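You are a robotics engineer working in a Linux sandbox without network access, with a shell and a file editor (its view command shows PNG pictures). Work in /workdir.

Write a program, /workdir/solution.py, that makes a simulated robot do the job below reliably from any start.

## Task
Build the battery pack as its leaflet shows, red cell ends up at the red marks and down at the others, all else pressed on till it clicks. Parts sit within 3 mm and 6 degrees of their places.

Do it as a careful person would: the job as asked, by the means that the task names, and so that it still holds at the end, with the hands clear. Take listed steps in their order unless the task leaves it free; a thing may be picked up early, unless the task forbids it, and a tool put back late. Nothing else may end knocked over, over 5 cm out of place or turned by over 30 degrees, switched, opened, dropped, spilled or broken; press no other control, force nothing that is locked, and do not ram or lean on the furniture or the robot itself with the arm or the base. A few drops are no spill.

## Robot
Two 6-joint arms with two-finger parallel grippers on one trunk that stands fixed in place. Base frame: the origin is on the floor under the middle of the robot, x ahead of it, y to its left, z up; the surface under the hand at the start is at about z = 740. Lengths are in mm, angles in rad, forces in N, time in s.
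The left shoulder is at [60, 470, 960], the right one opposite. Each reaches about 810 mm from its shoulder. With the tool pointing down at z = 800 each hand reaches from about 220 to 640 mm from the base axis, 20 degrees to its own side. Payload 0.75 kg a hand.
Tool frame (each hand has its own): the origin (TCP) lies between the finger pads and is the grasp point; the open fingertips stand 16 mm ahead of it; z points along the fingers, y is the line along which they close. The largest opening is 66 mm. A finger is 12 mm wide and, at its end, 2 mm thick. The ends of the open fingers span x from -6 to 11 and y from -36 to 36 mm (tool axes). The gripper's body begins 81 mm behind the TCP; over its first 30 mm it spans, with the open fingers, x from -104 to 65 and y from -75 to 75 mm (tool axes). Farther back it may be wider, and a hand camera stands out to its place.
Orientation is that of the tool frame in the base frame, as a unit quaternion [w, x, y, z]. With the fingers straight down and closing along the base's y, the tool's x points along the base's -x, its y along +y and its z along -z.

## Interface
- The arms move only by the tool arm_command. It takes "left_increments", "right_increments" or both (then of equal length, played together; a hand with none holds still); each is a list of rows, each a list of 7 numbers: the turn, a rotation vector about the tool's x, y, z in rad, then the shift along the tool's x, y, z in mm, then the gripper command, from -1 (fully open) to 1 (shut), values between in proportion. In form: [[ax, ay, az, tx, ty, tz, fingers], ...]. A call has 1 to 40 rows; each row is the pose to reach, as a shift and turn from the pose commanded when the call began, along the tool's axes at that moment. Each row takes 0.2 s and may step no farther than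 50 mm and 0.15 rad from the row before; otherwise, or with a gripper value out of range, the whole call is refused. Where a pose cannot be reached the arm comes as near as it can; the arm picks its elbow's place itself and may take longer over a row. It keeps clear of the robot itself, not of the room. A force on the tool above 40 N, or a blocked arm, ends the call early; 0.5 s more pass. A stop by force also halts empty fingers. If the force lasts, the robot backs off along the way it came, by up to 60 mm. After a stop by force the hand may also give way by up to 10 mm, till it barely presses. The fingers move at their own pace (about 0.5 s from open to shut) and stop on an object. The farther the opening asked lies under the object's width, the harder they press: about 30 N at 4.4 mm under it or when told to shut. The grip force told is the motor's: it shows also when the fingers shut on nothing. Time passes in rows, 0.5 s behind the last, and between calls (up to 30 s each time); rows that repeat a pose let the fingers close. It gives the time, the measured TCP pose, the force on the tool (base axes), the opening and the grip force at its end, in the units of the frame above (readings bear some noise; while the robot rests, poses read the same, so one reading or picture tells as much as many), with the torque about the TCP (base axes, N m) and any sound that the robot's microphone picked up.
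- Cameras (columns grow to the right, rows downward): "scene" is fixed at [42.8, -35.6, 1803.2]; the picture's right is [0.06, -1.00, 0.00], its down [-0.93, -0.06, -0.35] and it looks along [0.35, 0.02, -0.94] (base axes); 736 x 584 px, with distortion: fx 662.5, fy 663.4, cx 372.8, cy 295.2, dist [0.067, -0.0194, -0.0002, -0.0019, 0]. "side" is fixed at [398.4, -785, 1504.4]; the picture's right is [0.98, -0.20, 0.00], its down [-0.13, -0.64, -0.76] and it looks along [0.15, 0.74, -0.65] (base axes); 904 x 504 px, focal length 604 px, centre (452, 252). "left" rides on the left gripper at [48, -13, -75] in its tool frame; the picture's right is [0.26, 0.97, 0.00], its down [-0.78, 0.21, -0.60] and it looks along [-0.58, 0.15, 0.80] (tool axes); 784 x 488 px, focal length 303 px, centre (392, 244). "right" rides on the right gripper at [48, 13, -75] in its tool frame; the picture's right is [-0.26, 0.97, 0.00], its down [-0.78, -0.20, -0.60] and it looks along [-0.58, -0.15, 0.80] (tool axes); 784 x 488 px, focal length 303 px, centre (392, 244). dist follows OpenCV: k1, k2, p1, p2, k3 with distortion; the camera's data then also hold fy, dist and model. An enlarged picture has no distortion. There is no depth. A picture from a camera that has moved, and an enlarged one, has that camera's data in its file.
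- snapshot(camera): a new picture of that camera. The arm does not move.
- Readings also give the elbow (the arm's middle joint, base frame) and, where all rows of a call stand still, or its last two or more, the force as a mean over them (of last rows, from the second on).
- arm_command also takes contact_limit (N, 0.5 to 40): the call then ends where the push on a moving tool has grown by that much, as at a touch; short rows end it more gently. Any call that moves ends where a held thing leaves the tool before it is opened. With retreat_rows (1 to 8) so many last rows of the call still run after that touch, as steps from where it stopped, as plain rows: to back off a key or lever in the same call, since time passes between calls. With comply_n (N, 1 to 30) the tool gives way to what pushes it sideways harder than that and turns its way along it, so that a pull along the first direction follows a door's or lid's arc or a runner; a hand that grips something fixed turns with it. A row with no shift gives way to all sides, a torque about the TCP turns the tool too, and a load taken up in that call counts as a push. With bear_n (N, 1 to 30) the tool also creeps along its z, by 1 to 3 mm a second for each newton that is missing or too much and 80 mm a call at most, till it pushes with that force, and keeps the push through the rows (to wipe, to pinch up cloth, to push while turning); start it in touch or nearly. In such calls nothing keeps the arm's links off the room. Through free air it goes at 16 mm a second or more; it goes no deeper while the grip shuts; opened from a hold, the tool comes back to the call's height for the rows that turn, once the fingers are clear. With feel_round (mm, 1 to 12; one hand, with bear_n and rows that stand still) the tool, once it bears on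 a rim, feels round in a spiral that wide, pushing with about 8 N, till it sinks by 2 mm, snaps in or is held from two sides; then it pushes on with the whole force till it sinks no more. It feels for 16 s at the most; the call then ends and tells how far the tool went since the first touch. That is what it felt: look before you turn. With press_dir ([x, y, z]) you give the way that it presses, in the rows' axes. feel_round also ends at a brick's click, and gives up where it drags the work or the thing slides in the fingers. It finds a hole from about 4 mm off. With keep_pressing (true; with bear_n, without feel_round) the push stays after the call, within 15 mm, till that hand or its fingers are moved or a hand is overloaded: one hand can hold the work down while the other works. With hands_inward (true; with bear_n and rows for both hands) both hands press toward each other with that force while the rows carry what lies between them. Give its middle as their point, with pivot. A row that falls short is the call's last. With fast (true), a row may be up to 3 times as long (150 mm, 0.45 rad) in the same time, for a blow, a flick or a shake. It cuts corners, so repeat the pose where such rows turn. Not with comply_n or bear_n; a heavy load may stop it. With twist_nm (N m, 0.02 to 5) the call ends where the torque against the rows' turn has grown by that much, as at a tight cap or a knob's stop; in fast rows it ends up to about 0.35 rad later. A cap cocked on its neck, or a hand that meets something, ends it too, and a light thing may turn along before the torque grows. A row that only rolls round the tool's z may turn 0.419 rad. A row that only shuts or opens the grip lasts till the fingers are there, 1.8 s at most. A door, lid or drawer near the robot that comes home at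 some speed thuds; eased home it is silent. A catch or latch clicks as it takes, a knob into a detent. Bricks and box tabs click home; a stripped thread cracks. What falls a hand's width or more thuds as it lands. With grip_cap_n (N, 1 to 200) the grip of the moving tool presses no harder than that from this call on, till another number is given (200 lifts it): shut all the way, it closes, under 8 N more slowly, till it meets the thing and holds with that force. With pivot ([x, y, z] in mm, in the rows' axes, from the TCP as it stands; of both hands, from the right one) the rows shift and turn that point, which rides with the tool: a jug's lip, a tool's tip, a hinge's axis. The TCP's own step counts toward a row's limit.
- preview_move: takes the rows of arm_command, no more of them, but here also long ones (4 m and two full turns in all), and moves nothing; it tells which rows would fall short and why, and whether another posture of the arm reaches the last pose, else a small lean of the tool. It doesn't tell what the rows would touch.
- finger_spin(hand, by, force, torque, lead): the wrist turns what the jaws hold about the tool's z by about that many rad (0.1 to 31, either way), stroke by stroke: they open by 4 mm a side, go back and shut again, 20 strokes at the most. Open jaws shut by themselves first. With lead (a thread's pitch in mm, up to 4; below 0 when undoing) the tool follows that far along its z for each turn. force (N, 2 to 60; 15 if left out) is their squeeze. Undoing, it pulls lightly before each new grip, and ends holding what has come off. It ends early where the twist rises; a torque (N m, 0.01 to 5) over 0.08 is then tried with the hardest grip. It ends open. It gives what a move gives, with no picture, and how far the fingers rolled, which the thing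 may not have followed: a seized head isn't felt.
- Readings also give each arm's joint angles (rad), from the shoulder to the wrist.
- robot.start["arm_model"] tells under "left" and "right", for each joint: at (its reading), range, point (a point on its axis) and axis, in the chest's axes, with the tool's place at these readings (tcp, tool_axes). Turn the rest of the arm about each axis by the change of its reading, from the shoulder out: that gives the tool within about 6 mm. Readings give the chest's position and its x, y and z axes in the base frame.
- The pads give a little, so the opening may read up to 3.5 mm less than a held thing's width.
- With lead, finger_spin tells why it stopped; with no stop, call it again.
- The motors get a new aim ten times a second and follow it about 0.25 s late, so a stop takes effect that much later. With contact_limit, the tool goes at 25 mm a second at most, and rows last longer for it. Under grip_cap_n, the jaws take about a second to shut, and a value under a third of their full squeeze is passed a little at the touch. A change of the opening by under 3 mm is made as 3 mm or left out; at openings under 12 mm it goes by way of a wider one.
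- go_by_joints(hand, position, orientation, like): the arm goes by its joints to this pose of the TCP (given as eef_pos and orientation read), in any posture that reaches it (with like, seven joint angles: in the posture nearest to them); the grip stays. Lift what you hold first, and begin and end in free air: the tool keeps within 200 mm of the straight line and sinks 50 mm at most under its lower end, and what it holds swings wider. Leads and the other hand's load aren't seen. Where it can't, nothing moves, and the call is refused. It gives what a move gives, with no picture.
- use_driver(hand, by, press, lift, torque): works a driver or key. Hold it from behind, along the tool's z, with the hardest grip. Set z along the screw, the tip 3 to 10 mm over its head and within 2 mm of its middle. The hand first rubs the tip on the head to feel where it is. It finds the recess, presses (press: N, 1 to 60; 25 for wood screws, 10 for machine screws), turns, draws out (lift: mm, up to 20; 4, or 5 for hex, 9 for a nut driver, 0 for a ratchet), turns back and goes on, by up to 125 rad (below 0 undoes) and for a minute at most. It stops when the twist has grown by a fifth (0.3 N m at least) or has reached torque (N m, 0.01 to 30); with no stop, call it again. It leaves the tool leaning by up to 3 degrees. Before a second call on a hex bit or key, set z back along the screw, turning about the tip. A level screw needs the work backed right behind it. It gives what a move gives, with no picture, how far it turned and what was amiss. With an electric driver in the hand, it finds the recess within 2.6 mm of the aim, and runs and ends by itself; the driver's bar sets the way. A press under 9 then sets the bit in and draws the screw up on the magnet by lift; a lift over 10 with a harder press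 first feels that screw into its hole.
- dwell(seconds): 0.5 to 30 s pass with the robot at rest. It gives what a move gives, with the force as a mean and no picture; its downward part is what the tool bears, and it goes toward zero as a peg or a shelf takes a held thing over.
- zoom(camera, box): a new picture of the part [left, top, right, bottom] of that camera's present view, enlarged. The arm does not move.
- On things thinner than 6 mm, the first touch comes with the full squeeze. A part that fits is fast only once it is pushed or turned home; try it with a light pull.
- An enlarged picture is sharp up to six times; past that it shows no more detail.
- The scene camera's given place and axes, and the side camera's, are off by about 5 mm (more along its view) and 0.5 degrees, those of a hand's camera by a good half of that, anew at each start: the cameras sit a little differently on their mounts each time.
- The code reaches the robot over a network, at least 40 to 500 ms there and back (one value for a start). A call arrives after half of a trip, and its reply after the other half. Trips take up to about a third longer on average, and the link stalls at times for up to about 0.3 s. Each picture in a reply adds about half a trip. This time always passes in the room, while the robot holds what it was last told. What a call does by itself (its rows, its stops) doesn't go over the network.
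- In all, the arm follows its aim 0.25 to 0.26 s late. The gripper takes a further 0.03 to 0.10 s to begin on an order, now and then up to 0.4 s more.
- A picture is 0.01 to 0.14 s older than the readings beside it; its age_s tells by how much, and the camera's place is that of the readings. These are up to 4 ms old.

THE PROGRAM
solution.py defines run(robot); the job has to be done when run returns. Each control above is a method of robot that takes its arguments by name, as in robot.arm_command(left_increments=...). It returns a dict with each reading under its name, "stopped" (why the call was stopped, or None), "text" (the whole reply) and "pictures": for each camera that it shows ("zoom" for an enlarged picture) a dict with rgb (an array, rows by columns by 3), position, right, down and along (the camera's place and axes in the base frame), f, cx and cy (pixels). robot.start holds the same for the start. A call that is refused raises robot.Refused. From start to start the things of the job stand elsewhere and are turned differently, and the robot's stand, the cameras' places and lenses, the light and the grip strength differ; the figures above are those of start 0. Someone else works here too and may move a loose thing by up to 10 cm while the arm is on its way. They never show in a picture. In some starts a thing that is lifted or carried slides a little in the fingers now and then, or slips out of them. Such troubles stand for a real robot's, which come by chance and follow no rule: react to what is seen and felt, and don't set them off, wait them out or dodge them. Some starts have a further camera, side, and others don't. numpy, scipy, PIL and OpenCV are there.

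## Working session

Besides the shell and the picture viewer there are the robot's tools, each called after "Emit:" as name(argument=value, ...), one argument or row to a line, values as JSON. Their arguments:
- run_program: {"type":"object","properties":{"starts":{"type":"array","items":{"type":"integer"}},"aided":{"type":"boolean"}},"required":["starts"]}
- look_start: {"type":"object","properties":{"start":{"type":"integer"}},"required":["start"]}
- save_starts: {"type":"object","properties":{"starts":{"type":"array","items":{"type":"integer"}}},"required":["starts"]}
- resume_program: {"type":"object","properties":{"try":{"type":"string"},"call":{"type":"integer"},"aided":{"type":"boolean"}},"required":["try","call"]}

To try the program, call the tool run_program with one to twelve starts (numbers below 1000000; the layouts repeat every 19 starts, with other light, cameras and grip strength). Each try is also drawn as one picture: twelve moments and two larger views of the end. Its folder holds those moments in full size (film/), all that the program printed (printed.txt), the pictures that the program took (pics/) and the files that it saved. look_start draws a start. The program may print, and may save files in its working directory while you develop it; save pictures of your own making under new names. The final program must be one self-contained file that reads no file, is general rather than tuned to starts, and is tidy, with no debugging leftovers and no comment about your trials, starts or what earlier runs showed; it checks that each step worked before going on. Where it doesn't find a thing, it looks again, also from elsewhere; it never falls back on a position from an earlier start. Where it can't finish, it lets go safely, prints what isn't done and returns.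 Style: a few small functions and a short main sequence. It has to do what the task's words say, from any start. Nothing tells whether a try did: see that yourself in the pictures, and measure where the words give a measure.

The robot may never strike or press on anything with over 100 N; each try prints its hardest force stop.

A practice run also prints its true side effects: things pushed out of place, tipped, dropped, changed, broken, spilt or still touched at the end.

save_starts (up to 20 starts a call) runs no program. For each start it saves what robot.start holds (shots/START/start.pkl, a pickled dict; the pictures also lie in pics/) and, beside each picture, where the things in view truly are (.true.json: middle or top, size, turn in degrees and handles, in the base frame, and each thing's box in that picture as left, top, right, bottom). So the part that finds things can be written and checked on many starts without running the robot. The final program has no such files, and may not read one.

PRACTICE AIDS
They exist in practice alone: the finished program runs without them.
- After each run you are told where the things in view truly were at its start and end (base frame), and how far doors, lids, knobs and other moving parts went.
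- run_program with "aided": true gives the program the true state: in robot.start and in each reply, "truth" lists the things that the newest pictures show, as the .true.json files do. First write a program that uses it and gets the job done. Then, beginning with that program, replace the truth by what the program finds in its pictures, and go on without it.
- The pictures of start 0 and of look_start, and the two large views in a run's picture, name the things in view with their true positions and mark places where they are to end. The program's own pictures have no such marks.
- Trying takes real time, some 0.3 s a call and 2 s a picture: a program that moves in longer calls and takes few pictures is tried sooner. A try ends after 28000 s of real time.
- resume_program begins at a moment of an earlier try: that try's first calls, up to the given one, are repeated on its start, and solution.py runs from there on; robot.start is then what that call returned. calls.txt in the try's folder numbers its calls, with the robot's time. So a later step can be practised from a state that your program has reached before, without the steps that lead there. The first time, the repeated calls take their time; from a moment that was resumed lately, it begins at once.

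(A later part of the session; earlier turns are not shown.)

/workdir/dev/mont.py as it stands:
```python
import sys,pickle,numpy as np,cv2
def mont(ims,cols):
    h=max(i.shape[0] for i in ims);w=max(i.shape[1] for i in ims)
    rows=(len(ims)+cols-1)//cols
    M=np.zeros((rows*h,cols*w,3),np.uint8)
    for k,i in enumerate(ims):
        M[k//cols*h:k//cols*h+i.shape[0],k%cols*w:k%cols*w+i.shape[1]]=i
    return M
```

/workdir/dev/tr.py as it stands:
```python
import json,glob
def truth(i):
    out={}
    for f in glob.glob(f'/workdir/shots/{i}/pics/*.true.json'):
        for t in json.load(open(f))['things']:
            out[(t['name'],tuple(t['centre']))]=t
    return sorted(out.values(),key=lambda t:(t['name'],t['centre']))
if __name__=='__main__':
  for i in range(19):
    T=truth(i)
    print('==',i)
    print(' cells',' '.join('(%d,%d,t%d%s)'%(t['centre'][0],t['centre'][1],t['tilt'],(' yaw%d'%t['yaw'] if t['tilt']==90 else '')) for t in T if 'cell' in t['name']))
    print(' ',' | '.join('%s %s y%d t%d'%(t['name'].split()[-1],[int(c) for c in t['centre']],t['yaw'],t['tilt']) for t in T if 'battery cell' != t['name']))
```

```bash
cd /workdir; cat src/f_plan.py src/g_job.py
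```

```text
# ---------------------------------------------------------------- choosing grips

PLAY = 4  # how far each open finger stands off the part
NEVER = -np.inf


def raised(T, height):
    T = np.array(T)
    T[..., 2, 3] += height
    return T


@functools.cache
def finger_points(width):
    shut, wide = fingers(width), fingers(min(width + 2 * PLAY, 66))
    points = np.vstack([shut.edges[::2, :3], wide.edges[::2, :3]])
    return np.vstack([points[points[:, 2] > 8], points[points[:, 2] <= 8][::3], wide.corners()])


def overhead(tools, kind, grips, ceiling):
    """The tool poses, raised till hand and part are clear of everything on the table."""
    parts = tools @ np.linalg.inv(grips)
    lowest = np.minimum((BODY @ tools[..., 2, :3, None])[..., 0].min(-1) + tools[..., 2, 3],
                        (kind.corners @ parts[..., 2, :3, None])[..., 0].min(-1) + parts[..., 2, 3])
    return raised(tools, (ceiling - lowest).clip(20))


class Options:
    """Poses of a part at one end of a move, with a score for each arm, pose and grip.

    Gaps tell how far over a pose the fingers have to stay.
    """

    def __init__(self, kind, poses, scores, gaps):
        self.kind, self.poses, self.scores, self.gaps = kind, poses, scores, gaps

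    def best(self):
        """The best score for each arm and grip."""
        return self.scores.max(1)

    def joined(self, other, count):
        """For each of so many places, the best score of a move between it and the other end."""
        return (self.scores + other.best()[:, None]).max((0, 2)).reshape(count, -1).max(1)


class Room:
    """What is in the way of a hand, as height maps with narrow and wide margins, and the tool poses that failed."""

    def __init__(self, arms, heights, failed=()):
        self.arms, self.heights, self.failed = arms, heights, failed
        self.ceiling = heights[abs(GRID[..., 0] - 415) < 215].max() + 22
        self.narrow, self.fair, self.wide = (grown(heights, r) for r in (1, 3, 8))

    def rate(self, kind, places, wanted=True, slack=0):
        """The options for holding a part at any of these places."""
        poses = (np.reshape(places, (-1, 1, 4, 4)) @ kind.turns).reshape(-1, 4, 4)
        tools = poses[:, None] @ kind.grips
        scores, gaps = np.full((len(self.arms),) + tools.shape[:2], NEVER), np.zeros(tools.shape[:2])
        usable = wanted & (tools[..., 2, 2] < -.2) & (abs(tools[..., 2, 1]) < (.14 if kind is CELL else .6))
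        for width in np.unique(kind.widths):
            index = np.argwhere(usable & (kind.widths == width))
            T = tools[tuple(index.T)]
            above = overhead(T, kind, kind.grips[index[:, 1]], self.ceiling)
            ease = np.array([np.minimum(arm.ease(T), arm.ease(above) + .15)
                             - 9 * (abs(arm.inverse(T)[0] - arm.inverse(above)[0]).max(-1) > 1.2) for arm in self.arms])
            keep = ease.max(0) > 0
            index, T, ease, points = index[keep], T[keep], ease[:, keep], finger_points(width)
            gap = (1 - np.minimum(clearance(T, points, self.narrow), clearance(T, BODY, self.fair) - 4)).clip(0)
            keep = gap <= slack
            index, T, ease, gap = index[keep], raised(T[keep], gap[keep]), ease[:, keep], gap[keep]
            score = (1.5 * np.sqrt(ease.clip(0)) - gap / 15 - .5 * T[:, 2, 2] - 3 * T[:, 2, 1] ** 2 + kind.merits[index[:, 1]]
                     + clearance(T, points, self.fair).clip(-6, 3) / 8 + clearance(T, BODY, self.wide).clip(-10, 25) / 35)
            for F in self.failed:
                alike = (((T[:, :3, :3] * F[:3, :3]).sum((1, 2)) - 1) / 2).clip(0) ** 8
                score -= 1.5 * alike * (norm(T[:, :3, 3] - F[:3, 3], axis=1) < 30)
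            scores[(slice(None), *index.T)] = np.where(ease > 0, score, NEVER)
            gaps[tuple(index.T)] = gap
        return Options(kind, poses, scores, gaps)

    def ways_to_take(self, thing):
        """The options for taking a part up somehow, kept to the best few hundred grips."""
        for kind in (thing.kind, thing.kind.askew(thing.T)):
            scores = self.rate(kind, thing.T).best().max(0)
            if scores.max() > 2.2:
                break
        best = np.argsort(-scores)[:300]
        return self.rate(kind.held_by(kind.grips[best], kind.widths[best], kind.merits[best]), thing.T)

    def free_places(self, kind, barred):
        """For each way that a part may lie, the roomiest places on the mat: to the right, in the middle and to the left."""
        distance = 2 * cv2.distanceTransform(np.uint8((self.heights == MAT) & ~barred), cv2.DIST_L2, 5)
        spots, places = GRID[::6, ::6][distance[::6, ::6] > 10], []
        low, high = kind.corners.min(0), kind.corners.max(0)
        for turn in (turn for rest in kind.stable for turn in yaws(kind, rest, 30)):
            poses = np.array([kind.lying(turn, 0, 0, MAT)] * len(spots))
            poses[:, :2, 3] += spots
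            room = clearance(np.diag([1, 1, 0, 1]) @ poses, lattice(*zip(low, high)), -distance)
            for y in (-200, -30, 140):
                fit = (room > 10) & (abs(spots[:, 1] - y) < 90)
                if fit.any():
                    places.append(poses[fit][(room.clip(0, 45) - abs(spots[:, 0] - 410) / 8)[fit].argmax()])
        return places


class Plan:
    """An arm and its grip for one move, and the part's pose at both ends as that grip takes it."""

    def __init__(self, arms, thing, here, there, final=True):
        total = here.best() + there.best()
        a, g = np.unravel_index(total.argmax(), total.shape)
        i, j = here.scores[a, :, g].argmax(), there.scores[a, :, g].argmax()
        self.thing, self.final, self.score, self.arm = thing, final, total[a, g], arms[a]
        self.grip, self.width = here.kind.grips[g], here.kind.widths[g]
        self.start, self.end, self.gap = here.poses[i], there.poses[j], there.gaps[j, g]


def relay(thing, room, barred, there=None):
    """A move that lays a part down on a free place, where it can be taken up in a way that suits the options there."""
    here, places = room.ways_to_take(thing), np.array(room.free_places(thing.kind, barred) or [thing.T])
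    inward, onward = (room.rate(end.kind, places, end.best().max(0) > NEVER).joined(end, len(places))
                      for end in (here, there or here))
    onward = onward.clip(0)
    best = (inward + onward + 2 * np.minimum(inward, onward)).argmax()
    plan = Plan(room.arms, thing, here, room.rate(here.kind, places[best]), False)
    plan.score = min(inward[best], onward[best]) - 2
    return plan
# ---------------------------------------------------------------- what is where

STEPS = ([(CELL, shift(x, y, 36.5)) for x, y in HOLES if x % 42 == 0]
         + [(CELL, shift(x, y, 36.5) @ ON_HEAD) for x, y in HOLES if x % 42]
         + [(BOARD, shift(z=70)), (FUSE, shift(-34, 0, 81.6)), (BLOCK, shift(0, 0, 81.6)), (GAUGE, shift(34, 0, 81.6)),
            (LID, shift(z=44)), (BUTTON, shift(-54, 0, 104)), (BUTTON, shift(54, 0, 104))])
BASES = {CELL: HOLDER, BOARD: HOLDER, FUSE: BOARD, BLOCK: BOARD, GAUGE: BOARD, LID: HOLDER, BUTTON: LID}
HIGH_GROUND = np.maximum(TRUNK, MAT + 85)


class Bench:
    """The arms, the holder with what is built onto it, and the loose parts."""

    def __init__(self, robot):
        self.robot, self.arms = robot, [Arm(robot, "left"), Arm(robot, "right")]
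        self.survey, self.built, self.loose, self.failed = None, [], [], []

    def things(self, *without):
        return [thing for thing in [self.holder] + self.built + self.loose if thing not in without]

    def heights(self, *without):
        return with_shape(self.survey.fixed, shapes(self.things(*without))) if self.survey else HIGH_GROUND

    def room(self, *without):
        return Room(self.arms, self.heights(*without), self.failed)

    def other(self, arm):
        return self.arms[arm is self.arms[0]]

    def base(self, kind):
        return next(thing for thing in self.things() if thing.kind is BASES[kind])

    def pack(self):
        """The holder with all that is built onto it, in the holder's frame."""
        return shapes([self.holder] + self.built).at(inv(self.holder.T))

    def move_pack(self, move):
        for thing in [self.holder] + self.built:
            thing.T = move @ thing.T

    def park(self, *arms):
        for arm in arms:
            arm.travel(arm.home, self.heights())
            if arm.opening != NARROW:
                arm.set_fingers(NARROW)

    def get_ready(self):
        """Find the holder, and calibrate the arms and the scene camera on it."""
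        self.park(*self.arms)
        survey = Survey(panorama(self.robot), np.eye(4))
        found = survey.find(HOLDER, 1, [])
        if not found:
            raise Setback("the holder is not in sight")
        self.holder, seen = found[0], level(found[0].T)
        calibrate(self.arms, self.holder, np.maximum(survey.fixed, HIGH_GROUND))
        self.correction, self.site = self.holder.T @ inv(seen), self.holder.T
        self.take_stock()

    def take_stock(self):
        """Look over the table for the pack and for all parts that are not yet in it."""
        self.survey, self.loose = Survey(panorama(self.robot), self.correction), []
        pack, T = Kind("pack", self.pack(), None, [UPRIGHT]), level(self.holder.T)
        view = self.survey.view.around(self.holder.middle(), 200)
        turned = [T @ pose(Z * a * DEG) for a in range(-45, 46, 5)]
        here, there = (best_fit(match_resting([view], pack, guesses, radius, 1)) for guesses, radius in (([T], 5), (turned, 120)))
        if there[1] > here[1] + .1:
            self.move_pack(level(there[0]) @ inv(self.holder.T))
        for kind in (LID, BOARD, CELL, BLOCK, FUSE, GAUGE, BUTTON):
            missing = sum(step[0] is kind for step in STEPS[len(self.built):])
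            self.loose += self.survey.find(kind, missing, self.things())

    # ---- choosing moves

    def barred(self, *things):
        """Where nothing is to be laid down: round the holder's own place, behind it, and near these things."""
        along, across, _ = np.moveaxis(apply(inv(self.site), np.dstack([GRID, GRID[..., 0] * 0])), -1, 0)
        barred = (abs(along) < 105) & (across > -50)
        for thing in things:
            barred |= norm(GRID - thing.middle()[:2], axis=2) < 150
        return barred

    def plan(self, things, goal):
        """The best move that brings one of these parts to the goal, or nearer to it."""
        kind = things[0].kind
        there = self.room(*things[:kind is HOLDER]).rate(kind, goal, slack=kind.drop)
        plans = [Plan(self.arms, thing, self.room(thing).rate(kind, thing.T, there.best().max(0) > NEVER), there)
                 for thing in things]
        for thing in things:
            if max(plan.score for plan in plans) < 3:
                plans.append(relay(thing, self.room(thing), self.barred(), there))
        return max(plans, key=lambda plan: plan.score)

    def blockers(self, thing):
        """The things that have to go before a part can be taken."""
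        def ease(*without):
            return self.room(thing, *without).ways_to_take(thing).scores.max()
        near = [other for other in [self.holder] * (not self.built) + self.loose
                if other is not thing and norm(other.middle() - thing.middle()) < 220]
        enough = min(ease(*near) - .4, 1.2)
        for other in list(near):
            if ease(*(t for t in near if t is not other)) >= enough:
                near.remove(other)
        return near

    def cut_off(self):
        """The parts that the grown pack would bar the way to."""
        later = Room(self.arms, with_shape(self.survey.fixed, box(130, 54, 0, 108).at(self.site)))
        bare = Room(self.arms, self.survey.fixed)
        return [thing for thing in self.loose if norm(thing.middle() - self.site[:3, 3]) < 200
                and later.ways_to_take(thing).scores.max() < min(1.2, bare.ways_to_take(thing).scores.max() - .4)]

    def lookouts(self, watcher, spot, tool):
        """Two poses, as far apart as may be, from which a hand sees a spot and keeps clear of the other hand."""
        poses = np.array([facing(spot, watcher.heading(spot) + watcher.side * a * DEG, 45 * DEG, 0, distance)
                          for a in range(30, -46, -15) for distance in (150, 200)])
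        busy = cKDTree(np.vstack([apply(raised(tool, height), HAND) for height in (0, 40, 80)]))
        apart = np.array([busy.query(apply(T, HAND))[0].min() for T in poses])
        good = (watcher.ease(poses) > 0) & (clearance(poses, HAND, grown(self.heights(), 8)) > 15)
        good &= apart >= min(45, apart[good].max(initial=0))
        if not good.any():
            raise Setback("there is no place to watch from")
        return list(poses[good][[0, -1]])

    # ---- looking from near by

    def locate(self, thing, view):
        """Find a resting part in a hand camera's view."""
        kind, middle = thing.kind, thing.middle()
        view.screen += shapes(self.things(thing))
        fits = [(T, quality + .04) for T, quality in match_resting([view], kind, [thing.T], 12, 3)]
        for rest in kind.rests * (len(kind.turns) == 2):
            guesses = [kind.lying(turn, *middle[:2], heights_at(self.survey.ground, middle)) for turn in yaws(kind, rest)]
            fits += match_resting([view], kind, guesses, 15, 3)
        T, quality = best_fit(fits)
        if quality < .45:
            raise Setback(f"the {kind.name} is not where it was")
        thing.T = kind.nearest_turn(T, thing.T)
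        return quality

    def find_pack(self, views, hands):
        """Correct the pack's place by views of it."""
        pack, T = self.pack(), self.holder.T
        for view in views:
            view.screen = hands + shapes(self.loose)
        guesses = [T] + [G for _, G in sweep(views[1], pack, [T @ pose(Z * a * DEG) for a in (-4, -2, 0, 2, 4)], 15, 2)]
        found, quality, _ = best_fit(refine(views, pack, G, level(G), ON_THE_MAT) for G in guesses)
        if quality < .3:
            raise Setback("the holder is not where it was")
        self.move_pack(found @ inv(T))

    def find_part(self, views, thing, guesses, info):
        """Fit a part that is thought to be at its pose, but may have slid to one like the guesses."""
        shape, T = thing.kind.shape, thing.T
        guesses = [T] + [G for view in views[:2] for _, G in sweep(view, shape, guesses, 12, 2)]
        thing.T, quality, _ = best_fit(refine(views, shape, G, T, info) for G in guesses)
        return quality

    def sight(self, views, thing, guesses, info):
        """Find a part and the pack under it in views from both hands. Gives the share of the part's edges found."""
        base, prior = self.base(thing.kind), thing.T
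        hands = sum((arm.fingers() for arm in self.arms), NOTHING)
        self.find_pack(views, hands)
        for view in views:
            view.screen = hands + shapes(self.things(thing))
        self.find_part(views, thing, guesses, info)
        for view in views:
            view.screen = hands + shapes(self.things(thing, base))
        pair = [Thing(base.kind, base.T), thing]
        upright = level(self.holder.T) @ inv(self.holder.T) @ base.T
        shares = line_up(views, pair, [(upright, ON_THE_MAT), (prior, info)])
        self.move_pack(pair[0].T @ inv(base.T))
        return shares[1]


ON_THE_MAT = spread(np.array([.4, .4, 3]), np.array([4, 4, 1]))


def slides(tool, T):
    """The poses that a part held at T may have turned to between the fingertips, and how sure its pose is."""
    tip = apply(tool, TIP)
    turned = [pose(tool[:3, 1] * a * DEG, tip) @ pose(at=-tip) @ T for a in range(-30, 31, 6)]
    return turned, spread(np.array([3, 10, 3]), np.array([4, 1.5, 4]), tool[:3, :3])
```

```bash
cd /workdir; cat src/h_work.py; cat dev/head.py; cat dev/p7.py
```

```text
# ---------------------------------------------------------------- the job

class Job(Bench):
    """The moves that build the pack. Each raises a Setback where it finds that it has not worked."""

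    carried = None

    def approach(self, choose):
        """Go over the part of the best plan and look at it, till the plan fits what is seen."""
        for _ in range(4):
            plan = choose()
            arm, thing, before = plan.arm, plan.thing, plan.thing.T
            if plan.score == NEVER:
                raise Setback(f"the {thing.kind.name} is out of reach")
            self.park(self.other(arm))
            above = overhead(plan.start @ plan.grip, thing.kind, plan.grip, self.room().ceiling)
            arm.travel(aimed(raised(above, 15), thing.middle()), self.heights())
            view = arm.look(thing.middle(), norm(thing.kind.size) / 2 + 25)
            self.locate(thing, view)
            change = between(before, thing.T, thing.kind.middle)
            if norm(change[:3]) < 6 * DEG and norm(change[3:]) < 5:
                return plan, inv(before) @ plan.start, view
        raise Setback(f"the {thing.kind.name} is not seen clearly")

    def take(self, choose):
        """Pick up a part. Gives the plan that it is held by."""
        plan, turn, view = self.approach(choose)
        arm, thing, kind, ceiling = plan.arm, plan.thing, plan.thing.kind, self.room().ceiling
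        arm.opening = min(plan.width + 2 * PLAY, 66)
        arm.move(overhead(thing.T @ turn @ plan.grip, kind, plan.grip, ceiling - 20))
        arm.lower(thing.T @ turn @ plan.grip, stop=28)
        near = arm.look(thing.middle(), norm(kind.size) / 2 + 12)
        near.screen += shapes(self.things(thing))
        if refine([near], kind.shape, thing.T, thing.T, spread(3, 3))[1] < .35:
            raise Setback(f"the {kind.name} is gone")
        thing.T = refine([view, near], kind.shape, thing.T, thing.T, spread(3, 3))[0]
        self.failed.append(thing.T @ turn @ plan.grip)
        if arm.lower(self.failed[-1], tolerance=1.5) > 3:
            raise Setback(f"the fingers do not get down to the {kind.name}")
        arm.set_fingers(0)
        plan.grip, self.carried = inv(thing.T @ turn) @ arm.tool(), plan
        arm.load = kind.shape.at(inv(plan.grip))
        self.check_hold(plan)
        arm.rise(overhead(arm.tool(), kind, plan.grip, ceiling)[2, 3] - arm.tool()[2, 3])
        self.check_hold(plan)
        self.failed.pop()
        return plan

    def check_hold(self, plan):
        if plan.arm.width() < 3:
            self.carried, plan.arm.load = None, NOTHING
            raise Setback(f"the {plan.thing.kind.name} is not in the fingers")
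        plan.thing.T = plan.arm.tool() @ inv(plan.grip)

    def carry(self, plan):
        room = self.room(plan.thing)
        plan.arm.travel(overhead(plan.end @ plan.grip, plan.thing.kind, plan.grip, room.ceiling), room.heights)
        self.check_hold(plan)

    def regrip(self, plan, give):
        """Take over the grip that the part is seen to be held by. Tells whether it still suits the plan's end."""
        kind = plan.thing.kind
        plan.grip = inv(plan.thing.T) @ plan.arm.tool()
        plan.arm.load = kind.shape.at(inv(plan.grip))
        held = kind.held_by([plan.grip], [plan.width], [0])
        options = self.room(plan.thing).rate(held, plan.end, slack=kind.drop + give)
        scores = options.scores[self.arms.index(plan.arm), :, 0]
        best = 0 if scores[0] > scores.max() - 1 else scores.argmax()
        plan.gap = options.gaps[best, 0] * (kind.drop > 0)
        plan.end, moved = options.poses[best], best > 0
        if moved:
            self.carry(plan)
        return scores[best] > NEVER

    def let_go(self, plan):
        plan.arm.set_fingers(max(plan.width, plan.arm.width()) + 2 * PLAY)
        self.carried, plan.arm.load = None, NOTHING
        plan.arm.rise(max(self.room().ceiling - apply(plan.arm.tool(), TIP)[2], 40))
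        plan.arm.set_fingers(NARROW)

    def lay_down(self, plan):
        """Put a held part on a free place."""
        arm, thing = plan.arm, plan.thing
        self.carry(plan)
        view, before = arm.look(thing.middle(), norm(thing.kind.size) / 2 + 15), thing.T
        if self.find_part([view], thing, *slides(view.tool, thing.T)) < .4:
            thing.T = before
        plan.grip = inv(thing.T) @ arm.tool()
        arm.lower(raised(plan.end @ plan.grip, -1.5), gate=1.5, tolerance=3)
        thing.T = arm.tool() @ inv(plan.grip)
        self.let_go(plan)
        thing.T = shift(*between(plan.end, thing.T, thing.kind.middle)[3:5]) @ plan.end

    def watch(self, arm, thing, lookouts):
        """Views of a part at the pack: by the hand that works there, and by the other one from each lookout."""
        size, watcher = thing.kind.size, self.other(arm)
        spot, radius = thing.middle() - Z * (size[2] / 2 + 5), max(size[0] / 2, 42)
        views = [arm.look(spot, radius)]
        for T in lookouts:
            watcher.travel(T, self.heights())
            views.append(watcher.look(spot, radius))
        lookouts.reverse()
        return views

    def aim_at_seat(self, plan, lookouts):
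        """See how the held part lies over its seat. Gives the tool's pose there, and the part's leading point."""
        arm, thing, seat = plan.arm, plan.thing, inv(self.holder.T) @ plan.end
        self.check_hold(plan)
        if self.sight(self.watch(arm, thing, lookouts), thing, *slides(arm.tool(), thing.T)) < .35:
            raise Setback(f"the {thing.kind.name} is not seen in the fingers")
        plan.end = self.holder.T @ seat
        if not self.regrip(plan, 3):
            raise Setback(f"the {thing.kind.name} has slid too far in the fingers")
        nose = [*plan.end[:2, 3], apply(plan.end, thing.kind.corners)[:, 2].min()]
        return plan.end @ plan.grip, apply(inv(plan.end @ plan.grip), nose)

    def insert(self, plan):
        """Bring a held part into its seat, pressing it home unless it is a cell."""
        arm, kind = plan.arm, plan.thing.kind
        self.carry(plan)
        lookouts = self.lookouts(self.other(arm), plan.end[:3, 3], plan.end @ plan.grip)
        watch = lookouts if kind in (BOARD, LID) else lookouts[:1]
        for attempt in range(6):
            arm.heard = ""
            tool, nose = self.aim_at_seat(plan, watch)
            if -arm.miss(tool, nose)[5] > kind.lead + 16:
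                arm.lower(tool, nose, kind.lead + 10, kind.lead)
                tool, nose = self.aim_at_seat(plan, watch)
            left = arm.lower(tool, nose, plan.gap, kind.lead, kind.leeway)
            if kind is CELL and left < kind.lead - 12 or kind is not CELL and arm.press(nose, 24 + 4 * (attempt > 1)):
                break
            if -arm.miss(tool, nose)[5] < .8:
                break
            arm.rise(kind.lead + 14 + arm.miss(tool, nose)[5])
            watch = lookouts if attempt else watch
        else:
            self.failed.append(tool)
            raise Setback(f"the {kind.name} does not go in")
        self.let_go(plan)
        self.confirm(arm, plan.thing, plan.end, watch[:1])

    def confirm(self, arm, thing, place, lookouts):
        """Check that a part sits in its place, and count it as built."""
        seat, thing.T = inv(self.holder.T) @ place, place
        share = self.sight(self.watch(arm, thing, lookouts), thing, [place], spread(4, np.array([2, 2, 6])))
        off = between(self.holder.T @ seat, thing.T, thing.kind.middle)
        if share < .4 or norm(off[3:]) > 2.2 or norm(off[:2]) > 5 * DEG:
            raise Setback(f"the {thing.kind.name} is not in its place")
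        thing.T = self.holder.T @ seat
        self.loose.remove(thing)
        self.built.append(thing)

    def clear_the_back(self):
        """Fetch the parts that the grown pack would bar the way to, and put back the holder if it had to go for that."""
        for _ in range(14):
            cut = self.cut_off()
            if cut:
                thing = min(cut, key=lambda thing: len(self.blockers(thing)))
                thing = ([thing] + [other for other in self.blockers(thing) if other not in cut])[-1]
                seats = [self.site @ seat for kind, seat in STEPS if kind is thing.kind and thing in cut]
                there = Room(self.arms, self.survey.fixed).rate(thing.kind, seats[0], slack=thing.kind.drop) if seats else None
                barred = self.barred(*(other for other in cut if other is not thing))
                self.lay_down(self.take(lambda: relay(thing, self.room(thing), barred, there)))
            elif norm(between(self.site, self.holder.T, HOLDER.middle) * [100, 100, 100, 1, 1, 1]) > 20:
                self.lay_down(self.take(lambda: self.plan([self.holder], self.site)))
            else:
                return
        raise Setback("the parts behind the holder do not come free")

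    def fit(self, kind, seat):
        """Do one step of the leaflet, by way of a free place where no grip suits both ends."""
        def choose():
            things = [thing for thing in self.loose if thing.kind is kind]
            if not things:
                raise Setback(f"no {kind.name} is in sight")
            right_way_up = [thing for thing in things if kind is not CELL or thing.T[2, 2] * seat[2, 2] > -.5]
            return self.plan(right_way_up or things, level(self.holder.T) @ seat)

        for _ in range(4):
            plan = self.take(choose)
            if plan.final:
                return self.insert(plan)
            self.lay_down(plan)
        raise Setback(f"no grip suits the {kind.name}")

    def put_away(self):
        """Lay down what is held, and take both hands out of the way."""
        for arm in self.arms:
            if apply(arm.tool(), TIP)[2] < MAT + 120:
                if not self.carried or self.carried.arm is not arm:
                    arm.set_fingers(max(arm.opening, NARROW))
                arm.rise(MAT + 135 - apply(arm.tool(), TIP)[2])
        plan = self.carried
        if plan:
            self.park(self.other(plan.arm))
            kind, room = plan.thing.kind, self.room(plan.thing)
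            places = room.free_places(kind, self.barred()) + [plan.start]
            options = room.rate(kind.held_by([plan.grip], [plan.width], [0]), places, slack=6)
            scores = options.scores[self.arms.index(plan.arm), :, 0]
            plan.end = options.poses[scores.argmax()] if scores.max() > NEVER else plan.start
            self.lay_down(plan)
        self.park(*self.arms)

    def persist(self, tries, action, *details):
        """Do something; after a setback, clear the hands, look over the table and try anew."""
        for attempt in range(tries):
            try:
                if attempt:
                    self.put_away()
                if attempt and self.survey:
                    self.take_stock()
                return action(*details)
            except (Setback, self.robot.Refused) as setback:
                print("setback:", setback)
        raise Setback("too many setbacks")


def run(robot):
    job = Job(robot)
    try:
        job.persist(4, job.get_ready)
        job.persist(8, job.clear_the_back)
        for kind, seat in STEPS:
            job.persist(8, job.fit, kind, seat)
    except Setback:
        print("not done:", ", ".join(kind.name for kind, _ in STEPS[len(job.built):]))
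    try:
        job.put_away()
    except (Setback, robot.Refused) as setback:
        print("the hands are not clear:", setback)


# ================= dev
import pickle, time, copy
LOG=[]
class Spy:
    def __init__(s,r,n=0): s.r=r;s.start=r.start;s.Refused=r.Refused;s.n=n;s.m=0
    def __getattr__(s,name):
        def f(**k):
            s.m+=1
            try: r=getattr(s.r,name)(**k)
            except s.Refused as e: LOG.append((s.n,'refused '+name,k,dict(text=str(e)),s.m));raise
            s.n+=1;LOG.append((s.n,name,k,{a:b for a,b in r.items() if a!='pictures'},s.m));return r
        return f
np.set_printoptions(suppress=True,linewidth=200,precision=1)
def fmt(T): v=twist(T);return '%s %s'%((v[:3]/DEG).round(1),v[3:].round(1))
KINDS={k.name:k for k in(HOLDER,LID,BOARD,CELL,BLOCK,FUSE,GAUGE,BUTTON)}
def save(job,plan=None):
    pk=lambda ts:[(t.kind.name,t.T) for t in ts]
    d=dict(n=job.robot.n,arms=[{k:v for k,v in a.__dict__.items() if k in('errors','opening','aim','mount','lens')} for a in job.arms],holder=job.holder.T,built=pk(job.built),loose=pk(job.loose),
       correction=job.correction,site=job.site,survey={k:getattr(job.survey,k) for k in('ground','fixed','table')})
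    if plan: d['plan']=dict(plan.__dict__,arm=job.arms.index(plan.arm),thing=job.things().index(plan.thing))
    pickle.dump(d,open('state%d.pkl'%d['n'],'wb'))
def load(robot,path):
    import types
    d=pickle.load(open(path,'rb'));robot.n=d['n'];job=Job.__new__(Job);job.robot=robot;job.arms=[]
    st=pickle.load(open('/workdir/shots/0/start.pkl','rb'))
    for h,a in zip(('left','right'),d['arms']):
        arm=Arm(types.SimpleNamespace(start=st),h);arm.robot=robot;arm.__dict__.update(a);job.arms.append(arm)
    r=robot.start if 'left_width' in robot.start else robot.r.dwell(seconds=.5)
    if r is not robot.start: robot.n+=1
    for a in job.arms: a.reply=r
    up=lambda ts:[Thing(KINDS[n],T) for n,T in ts]
    job.holder=Thing(HOLDER,d['holder']);job.built=up(d['built']);job.loose=up(d['loose']);job.correction=d['correction'];job.site=d.get('site',d['holder']);job.survey=types.SimpleNamespace(**d['survey'])
    if 'plan' in d:
        p=job.saved=Plan.__new__(Plan);p.__dict__.update(d['plan']);p.arm=job.arms[p.arm];p.thing=job.things()[p.thing]
    return job
def run(robot):
    robot=Spy(robot)
    try: dev_main(robot)
    except Exception:
        import traceback;t=traceback.format_exc();log(t);print(t.strip().split('\n')[-1][:150])
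    finally: pickle.dump(LOG,open('log.pkl','wb'))
VIEWS=[];JOB=[None];VERB=[1]
def draw(view,items,text='',sc=1):
    im=(255*(view.rgb[:,:,::-1]/255)**.7).astype(np.uint8).copy()
    for k,(shape,T) in enumerate(items):
        _,uv,n,l=view.edges(shape,T);t=n@[[0,-1],[1,0]]*l[:,None]*.2
        for a,b in zip(uv-t,uv+t): cv2.line(im,tuple((a*16).astype(int)),tuple((b*16).astype(int)),[(255,0,255),(0,255,0),(255,255,0)][k%3],1,cv2.LINE_AA,4)
    cv2.putText(im,text,(5,18),0,.6,(0,0,255),2);return im
def log(*a):
    with open('dev.txt','a') as f: print(LOG[-1][0] if LOG else '',*a,file=f)
def wrap(cls,name,after):
    f=getattr(cls,name)
    def g(*a,**k):
        n0=len(LOG)
        try: r=f(*a,**k)
        except Setback as e: log(name,'SETBACK',e);raise
        after(r,len(LOG)-n0,*a,**k);return r
    setattr(cls,name,g)
def shot(views,items,tag):
    for v in views: cv2.imwrite('o%03d.jpg'%v.m,draw(v,items,'%d %s'%(v.m,tag)))
wrap(Job,'take',lambda r,n,job,*a:save(job,r))
def _look(r,n,arm,*a): r.m=LOG[-1][4];VIEWS.append(r);del VIEWS[:-4]
wrap(Arm,'look',_look)
wrap(Arm,'sink',lambda r,n,arm,miss,point,drop,rough:open('sink.txt','a').write('%s %s %s drop %.1f %s F %s %s\n'%(LOG[-1][0],miss[:3]/DEG,miss[3:],drop,'R'*bool(rough),r[arm.hand+'_ft_force'],r['text'].partition('heard:')[2][:30].strip())))
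wrap(Arm,'lower',lambda r,n,arm,T,point=TIP,*a,**k:log(' lower',n,arm.miss(T,point)[:3]/DEG,arm.miss(T,point)[3:],arm.reply[arm.hand+'_ft_force']))
wrap(Arm,'press',lambda r,n,arm,*a,**k:log(' press',n,r,[(l[3][arm.hand+'_eef_pos'],l[3][arm.hand+'_ft_force']) for l in LOG[-n:]]))
wrap(Arm,'set_fingers',lambda r,n,arm,o:log(' fingers',o,arm.width()))
def _locate(r,n,job,thing,view): log('locate',thing.kind.name,'q%.2f'%r,thing.middle());shot([view],[(thing.kind.shape,thing.T)],'locate')
wrap(Job,'locate',_locate)
def _grip(r,n,job,views,thing,grip):
    log('grip q%.2f'%job.quality,'moved',fmt(r@inv(grip)),'holder',job.holder.T[:2,3],'%.1f'%(twist(job.holder.T)[2]/DEG),[v.m for v in views])
    for v in views:
        s=v.screen;a=draw(v,[(thing.kind.shape,thing.T)],'%d grip'%v.m);v.screen=thing.shape()+job.arms[0].fingers()+job.arms[1].fingers()+shapes(t for t in job.built if t.kind is CELL)
        b=draw(v,[(NOTHING,np.eye(4)),(job.pack(),job.holder.T)][1:]*2);v.screen=s;cv2.imwrite('o%03d.jpg'%v.m,np.where(b[...,1:2].astype(int)-b[...,:1]>a[...,1:2].astype(int)-a[...,:1]+20,b,a))
wrap(Job,'find_grip',_grip)
from p1 import *
import io,contextlib
class Sim(Job):
    line=''
    def take(s,choose):
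        p=choose()
        if p.score==NEVER: raise Setback('never '+p.thing.kind.name)
        return p
    def lay_down(s,p): s.line+=' %s%s%.1f(%d,%d)'%(p.thing.kind.name[:2],p.arm.hand[0].upper(),p.score,*p.end[:2,3]);p.thing.T=p.end
    def insert(s,p):
        L=s.lookouts(s.other(p.arm),p.end[:3,3],p.end@p.grip);h=[np.degrees(np.arctan2(T[1,2],T[0,2])) for T in L]
        if p.score<3.5 or abs(h[0]-h[1])<30: s.line+=' %s%s%.1f'%(p.thing.kind.name[:2],p.arm.hand[0].upper(),p.score)+('[%d,%d]'%tuple(h) if abs(h[0]-h[1])<30 else '')
        p.thing.T=p.end;s.loose.remove(p.thing);s.built.append(p.thing)
for s in map(int,sys.argv[1:]):
    job=world(s);job.__class__=Sim;job.site=job.holder.T;job.failed=[];t0=time.time()
    try:
        job.clear_the_back();job.line+=' |'
        for kind,seat in STEPS: job.fit(kind,seat)
    except Setback as e: job.line+=' FAIL %s'%e
    print('%d:'%(s%19),job.line,'(%.0fs)'%(time.time()-t0),flush=True)
```

```bash
cd /workdir; cat dev/p1.py; cat dev/o.py; cat dev/x18.py
```

```text
from sv import *
from tr import truth
import types
def fake_arms():
    st=pickle.load(open('/workdir/shots/0/start.pkl','rb'));r=types.SimpleNamespace(start=st)
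    return [Arm(r,h) for h in('left','right')]
def world(s):
    things=[Thing(KINDS[n],T) for n,T in pickle.load(open('/workdir/dev/things%d.pkl'%s,'rb'))]
    b=[t for t in truth(s%19) if 'board' in t['name']][0]['centre']
    H=pose(Z*-np.pi/2,(512,b[1]+190,751));C=H@inv(level(things[0].T))
    for t in things: t.T=C@t.T
    job=Job.__new__(Job);job.arms=fake_arms();job.holder=Thing(HOLDER,H);job.loose=things[1:];job.built=[];job.survey=Survey(stitch(tiles(s)),C)
    return job
def desc(T): return 'lean%.0f head%.0f cam%s tiltY%.0f'%(np.degrees(np.arccos(-T[2,2])),np.degrees(np.arctan2(T[1,2],T[0,2])),'up' if T[2,0]>.2 else 'dn' if T[2,0]<-.2 else 'side',np.degrees(np.arcsin(T[2,1])))
if __name__=='__main__':
  for s in map(int,sys.argv[2:]):
    job=world(s);line='%d:'%(s%19);t0=time.time()
    for kind,seat in STEPS:
      for k in range(4):
        p=job.rescue()
        if not p: break
        line+=' [%s %s%.1f]'%(p.thing.kind.name[:2],p.arm.hand[0].upper(),p.score);p.thing.T=p.end
      line+=' '+(kind.name[:2] if kind is not CELL else '')
      for k in range(3):
        goal=job.holder.T@seat
        p=job.plan([t for t in job.loose if t.kind is kind and (kind is not CELL or t.T[2,2]*seat[2,2]>-.5)],goal);t=p.thing
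        if sys.argv[1]=='v' and kind is not CELL: print(kind.name,p.arm.hand,'%.1f'%p.score,t.middle().round(),'w',p.width,'gap %.0f'%p.gap,desc(p.start@p.grip),'->',desc(p.end@p.grip),apply(p.grip,TIP).round(1),p.end[:3,3].round())
        line+='%s%.1f'%(p.arm.hand[0].upper(),p.score)
        if p.final or p.score==NEVER: break
        t.T=p.end
      job.loose.remove(t);job.built.append(Thing(kind,goal))
    print(line,'(%.0fs)'%(time.time()-t0))
import sys,cv2,glob
sys.path.insert(0,'/workdir/dev')
from mont import mont
d=sorted(glob.glob('/workdir/runs/%03d_*'%int(sys.argv[1].split(':')[0])+('start%s*'%sys.argv[1].split(':')[1] if ':' in sys.argv[1] else '')))[0]
cols=int(sys.argv[2]);sc=float(sys.argv[3]);ims=[]
for n in sys.argv[4:]:
    f=glob.glob(d+'/o%03d.jpg'%int(n)) or glob.glob(d+'/pics/%03d_*.png'%int(n))
    ims.append(cv2.resize(cv2.imread(f[0]),None,fx=sc,fy=sc,interpolation=cv2.INTER_AREA))
cv2.imwrite('/workdir/v/a.png',mont(ims,cols))
def dev_main(robot):
    arms=[Arm(robot,'left'),Arm(robot,'right')]
    for a in arms: a.travel(a.home,HIGH_GROUND)
    rng=np.random.default_rng(0);out=[]
    for A in arms:
      A.travel(hand_pose((380,100*A.side,900),0,0),HIGH_GROUND);n=0
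      while n<110:
        T=hand_pose((400,rng.uniform(-150,420)*A.side,rng.uniform(760,900)),rng.uniform(-80,60)*DEG*A.side,rng.uniform(10,70)*DEG,rng.choice([0,90,-90,170,-170,170,-170])*DEG)
        P=np.array([shift(-5*k)@T for k in range(39)])
        e=A.ease(P)
        if e[0]<0 or e[:25].min()<-.2: continue
        P=P[:np.argmax(np.r_[e<-.2,True])];n+=1
        r=robot.preview_move(**{A.hand+'_increments':[[*twist(inv(A.aim)@U).tolist(),-1] for U in P]})
        out.append((A.hand,P,r['text']))
      A.travel(A.home,HIGH_GROUND)
    pickle.dump(out,open('body.pkl','wb'))
```

View /workdir/start0/pics/000_side.png

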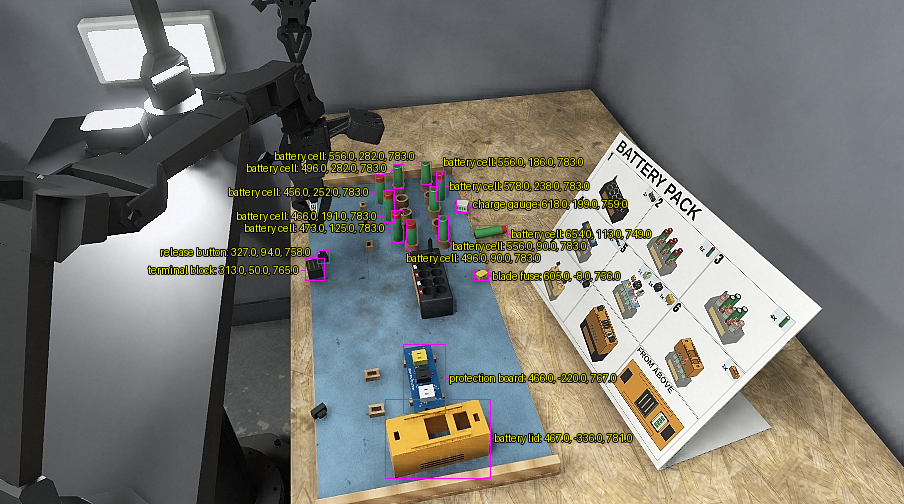

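```bash
cd /workdir; ls; ls dev; cat dev/sv.py dev/lib.py
```

```text
__pycache__
dev
mk.sh
pics
runs
shots
solution.py
src
start0
v
an6.pkl
an6.py
an6.txt
an6b.py
an6c.py
b1.py
b2.py
c1.py
c2.py
c3.py
c4.py
c5.py
c6.py
c7.py
e1.py
g.py
head.py
k1.py
k2.py
kin.py
lib.py
m.py
mont.py
o.py
o1
o2
opt.py
opt2.py
opt3.py
p1.py
p2.py
p3.py
p4.py
p5.py
p6.py
p7.py
par.py
q1.py
q2.py
q3.py
q4.py
q5.py
q6.py
s1.py
sh56.pkl
src_ctx5a
st.pkl
sv.py
t1.py
t2.py
t3.py
t3.sh
t4.py
t5.py
things19.pkl
things20.pkl
things21.pkl
things22.pkl
things23.pkl
things24.pkl
things25.pkl
things26.pkl
things27.pkl
things28.pkl
things29.pkl
things30.pkl
things31.pkl
things32.pkl
things33.pkl
things34.pkl
things35.pkl
things36.pkl
things37.pkl
tr.py
x1.py
x10.py
x11.py
x12.py
x13.py
x14.py
x15.py
x16.py
x17.py
x18.py
x2.py
x3.py
x4.py
x5.py
x6.py
x7.py
x8.py
x9.py
from lib import *
def tiles(s):
    d=sorted(glob.glob('/workdir/runs/*_start%d'%s))[0];out=[]
    for f in sorted(glob.glob(d+'/pics/*_zoom.png')):
        p=json.load(open(f[:-4]+'.json'));p['rgb']=cv2.imread(f)[:,:,::-1].copy();out.append(p)
    return out
def stitch_old(ps):
    f=ps[0]['f'];H,W=ps[0]['rgb'].shape[:2]
    lo=np.min([[-p['cx']*f/p['f'],-p['cy']*f/p['f']] for p in ps],0);hi=np.max([[(W-p['cx'])*f/p['f'],(H-p['cy'])*f/p['f']] for p in ps],0)
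    size=(hi-lo).astype(int);rgb=np.zeros((size[1],size[0],3),np.uint8)
    for p in ps:
        k=f/p['f'];M=np.array([[k,0,-lo[0]-.5-k*(p['cx']-.5)],[0,k,-lo[1]-.5-k*(p['cy']-.5)]])
        cv2.warpAffine(p['rgb'],M,tuple(size),rgb,cv2.INTER_LINEAR,cv2.BORDER_TRANSPARENT)
    return dict(ps[0],rgb=rgb,cx=-lo[0],cy=-lo[1])
def plan(v,z=751,k=1.):
    xs=np.arange(740,220,-1/k);ys=np.arange(450,-450,-1/k);P=np.stack(np.broadcast_arrays(xs[:,None],ys[None],z),-1)
    return cv2.remap(v.rgb,v.project(P).astype(np.float32),None,cv2.INTER_LINEAR)
if __name__=='__main__':
    ps=tiles(19)
    for p in ps[:5]: print({k:v for k,v in p.items() if k!='rgb'})
    ims=[]
    for s in range(19,29):
        v=View(stitch(tiles(s)));print(s,v.T[:3,3],v.scale([500,0,751]),v.size)
        im=cv2.resize(plan(v,k=2),None,fx=.42,fy=.42,interpolation=cv2.INTER_AREA)[:,:,::-1].copy();cv2.putText(im,str(s),(5,20),0,.7,(0,0,255),2);ims.append(im)
    show(ims[:6],2,'a');show(ims[6:],2,'b')
import sys,glob,json,pickle,time
sys.path.insert(0,'/workdir/dev')
from mont import mont
for _f in sorted(glob.glob('/workdir/src/*.py')): exec(compile(open(_f).read(),_f,'exec'))
np.set_printoptions(suppress=True,linewidth=200,precision=2)
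def rundir(n): return sorted(glob.glob('/workdir/runs/%03d_*'%n))[0]
def pic(run,n):
    f=glob.glob(rundir(run)+'/pics/%03d_*.png'%n)[0];p=json.load(open(f[:-4]+'.json'));p['rgb']=cv2.imread(f)[:,:,::-1].copy();return p
def draw(view,items,gamma=.7,text='',sc=1,crop=None):
    im=(255*(view.rgb[:,:,::-1]/255)**gamma).astype(np.uint8).copy()
    if sc!=1: im=cv2.resize(im,None,fx=sc,fy=sc,interpolation=cv2.INTER_CUBIC if sc>1 else cv2.INTER_AREA)
    for k,(shape,T) in enumerate(items):
        _,uv,n,l=view.edges(shape,T);t=n@[[0,-1],[1,0]]*l[:,None]*.25
        for a,b in zip(uv-t,uv+t): cv2.line(im,tuple((((a+.5)*sc-.5)*16).astype(int)),tuple((((b+.5)*sc-.5)*16).astype(int)),[(255,0,255),(0,255,0),(255,255,0),(0,0,255)][k%4],1,cv2.LINE_AA,4)
    if crop is not None:
        u,v=(view.project(crop[0])*sc).astype(int);r=crop[1];im=np.pad(im,((r,r),(r,r),(0,0)));u=np.clip(u,0,im.shape[1]-2*r);v=np.clip(v,0,im.shape[0]-2*r);im=im[v:v+2*r,u:u+2*r].copy()
    cv2.putText(im,text,(5,18),0,.55,(0,0,255),2)
    return im
def show(ims,cols,name='a'): cv2.imwrite('/workdir/v/%s.png'%name,mont(ims,cols))
def fmt(T): v=twist(T);return '%s %s'%((v[:3]/DEG).round(1),v[3:].round(1))
def rdir(n,s=None): return sorted(glob.glob('/workdir/runs/%03d_*%s'%(n,'' if s is None else 'start%d*'%s)))[0]
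def rpic(d,n):
    f=glob.glob(d+'/pics/%03d_*.png'%n)[0];p=json.load(open(f[:-4]+'.json'));p['rgb']=cv2.imread(f)[:,:,::-1].copy();return p
KINDS={k.name:k for k in(HOLDER,LID,BOARD,CELL,BLOCK,FUSE,GAUGE,BUTTON)}
import types
def runviews(d,state):
    """calibrated hand views of a run: {picture number: View}"""
    L=pickle.load(open(d+'/log.pkl','rb'));S=pickle.load(open(state,'rb'));st=pickle.load(open('/workdir/shots/0/start.pkl','rb'));arms={}
    for h,a in zip(('left','right'),S['arms']):
        arm=Arm(types.SimpleNamespace(start=st),h);arm.__dict__.update(a);arms[h]=arm
    out={};files=sorted(glob.glob(d+'/pics/*_zoom.png'))[-sum(l[1]=='zoom' for l in L):];files=dict(zip([l[4] for l in L if l[1]=='zoom'],files))
    for n,name,k,r,m in L:
        if 'left_width' in r:
            for a in arms.values(): a.reply=r
        if name=='zoom' and k['camera'] in arms:
            a=arms[k['camera']];p=rpic(d,int(files[m].split('/')[-1].split('_')[0]));v=View(p,a.camera(p,a.joints()),a.fingers());v.tool=v.T@inv(a.mount@untwist(a.errors[6:]));v.hand=a.hand;v.m=m;out[m]=v
    return out
def zooms(d):
    L=pickle.load(open(d+'/log.pkl','rb'));files=sorted(glob.glob(d+'/pics/*_zoom.png'));ms=[l[4] for l in L if l[1]=='zoom'];return dict(zip(ms[::-1],files[::-1]))
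```

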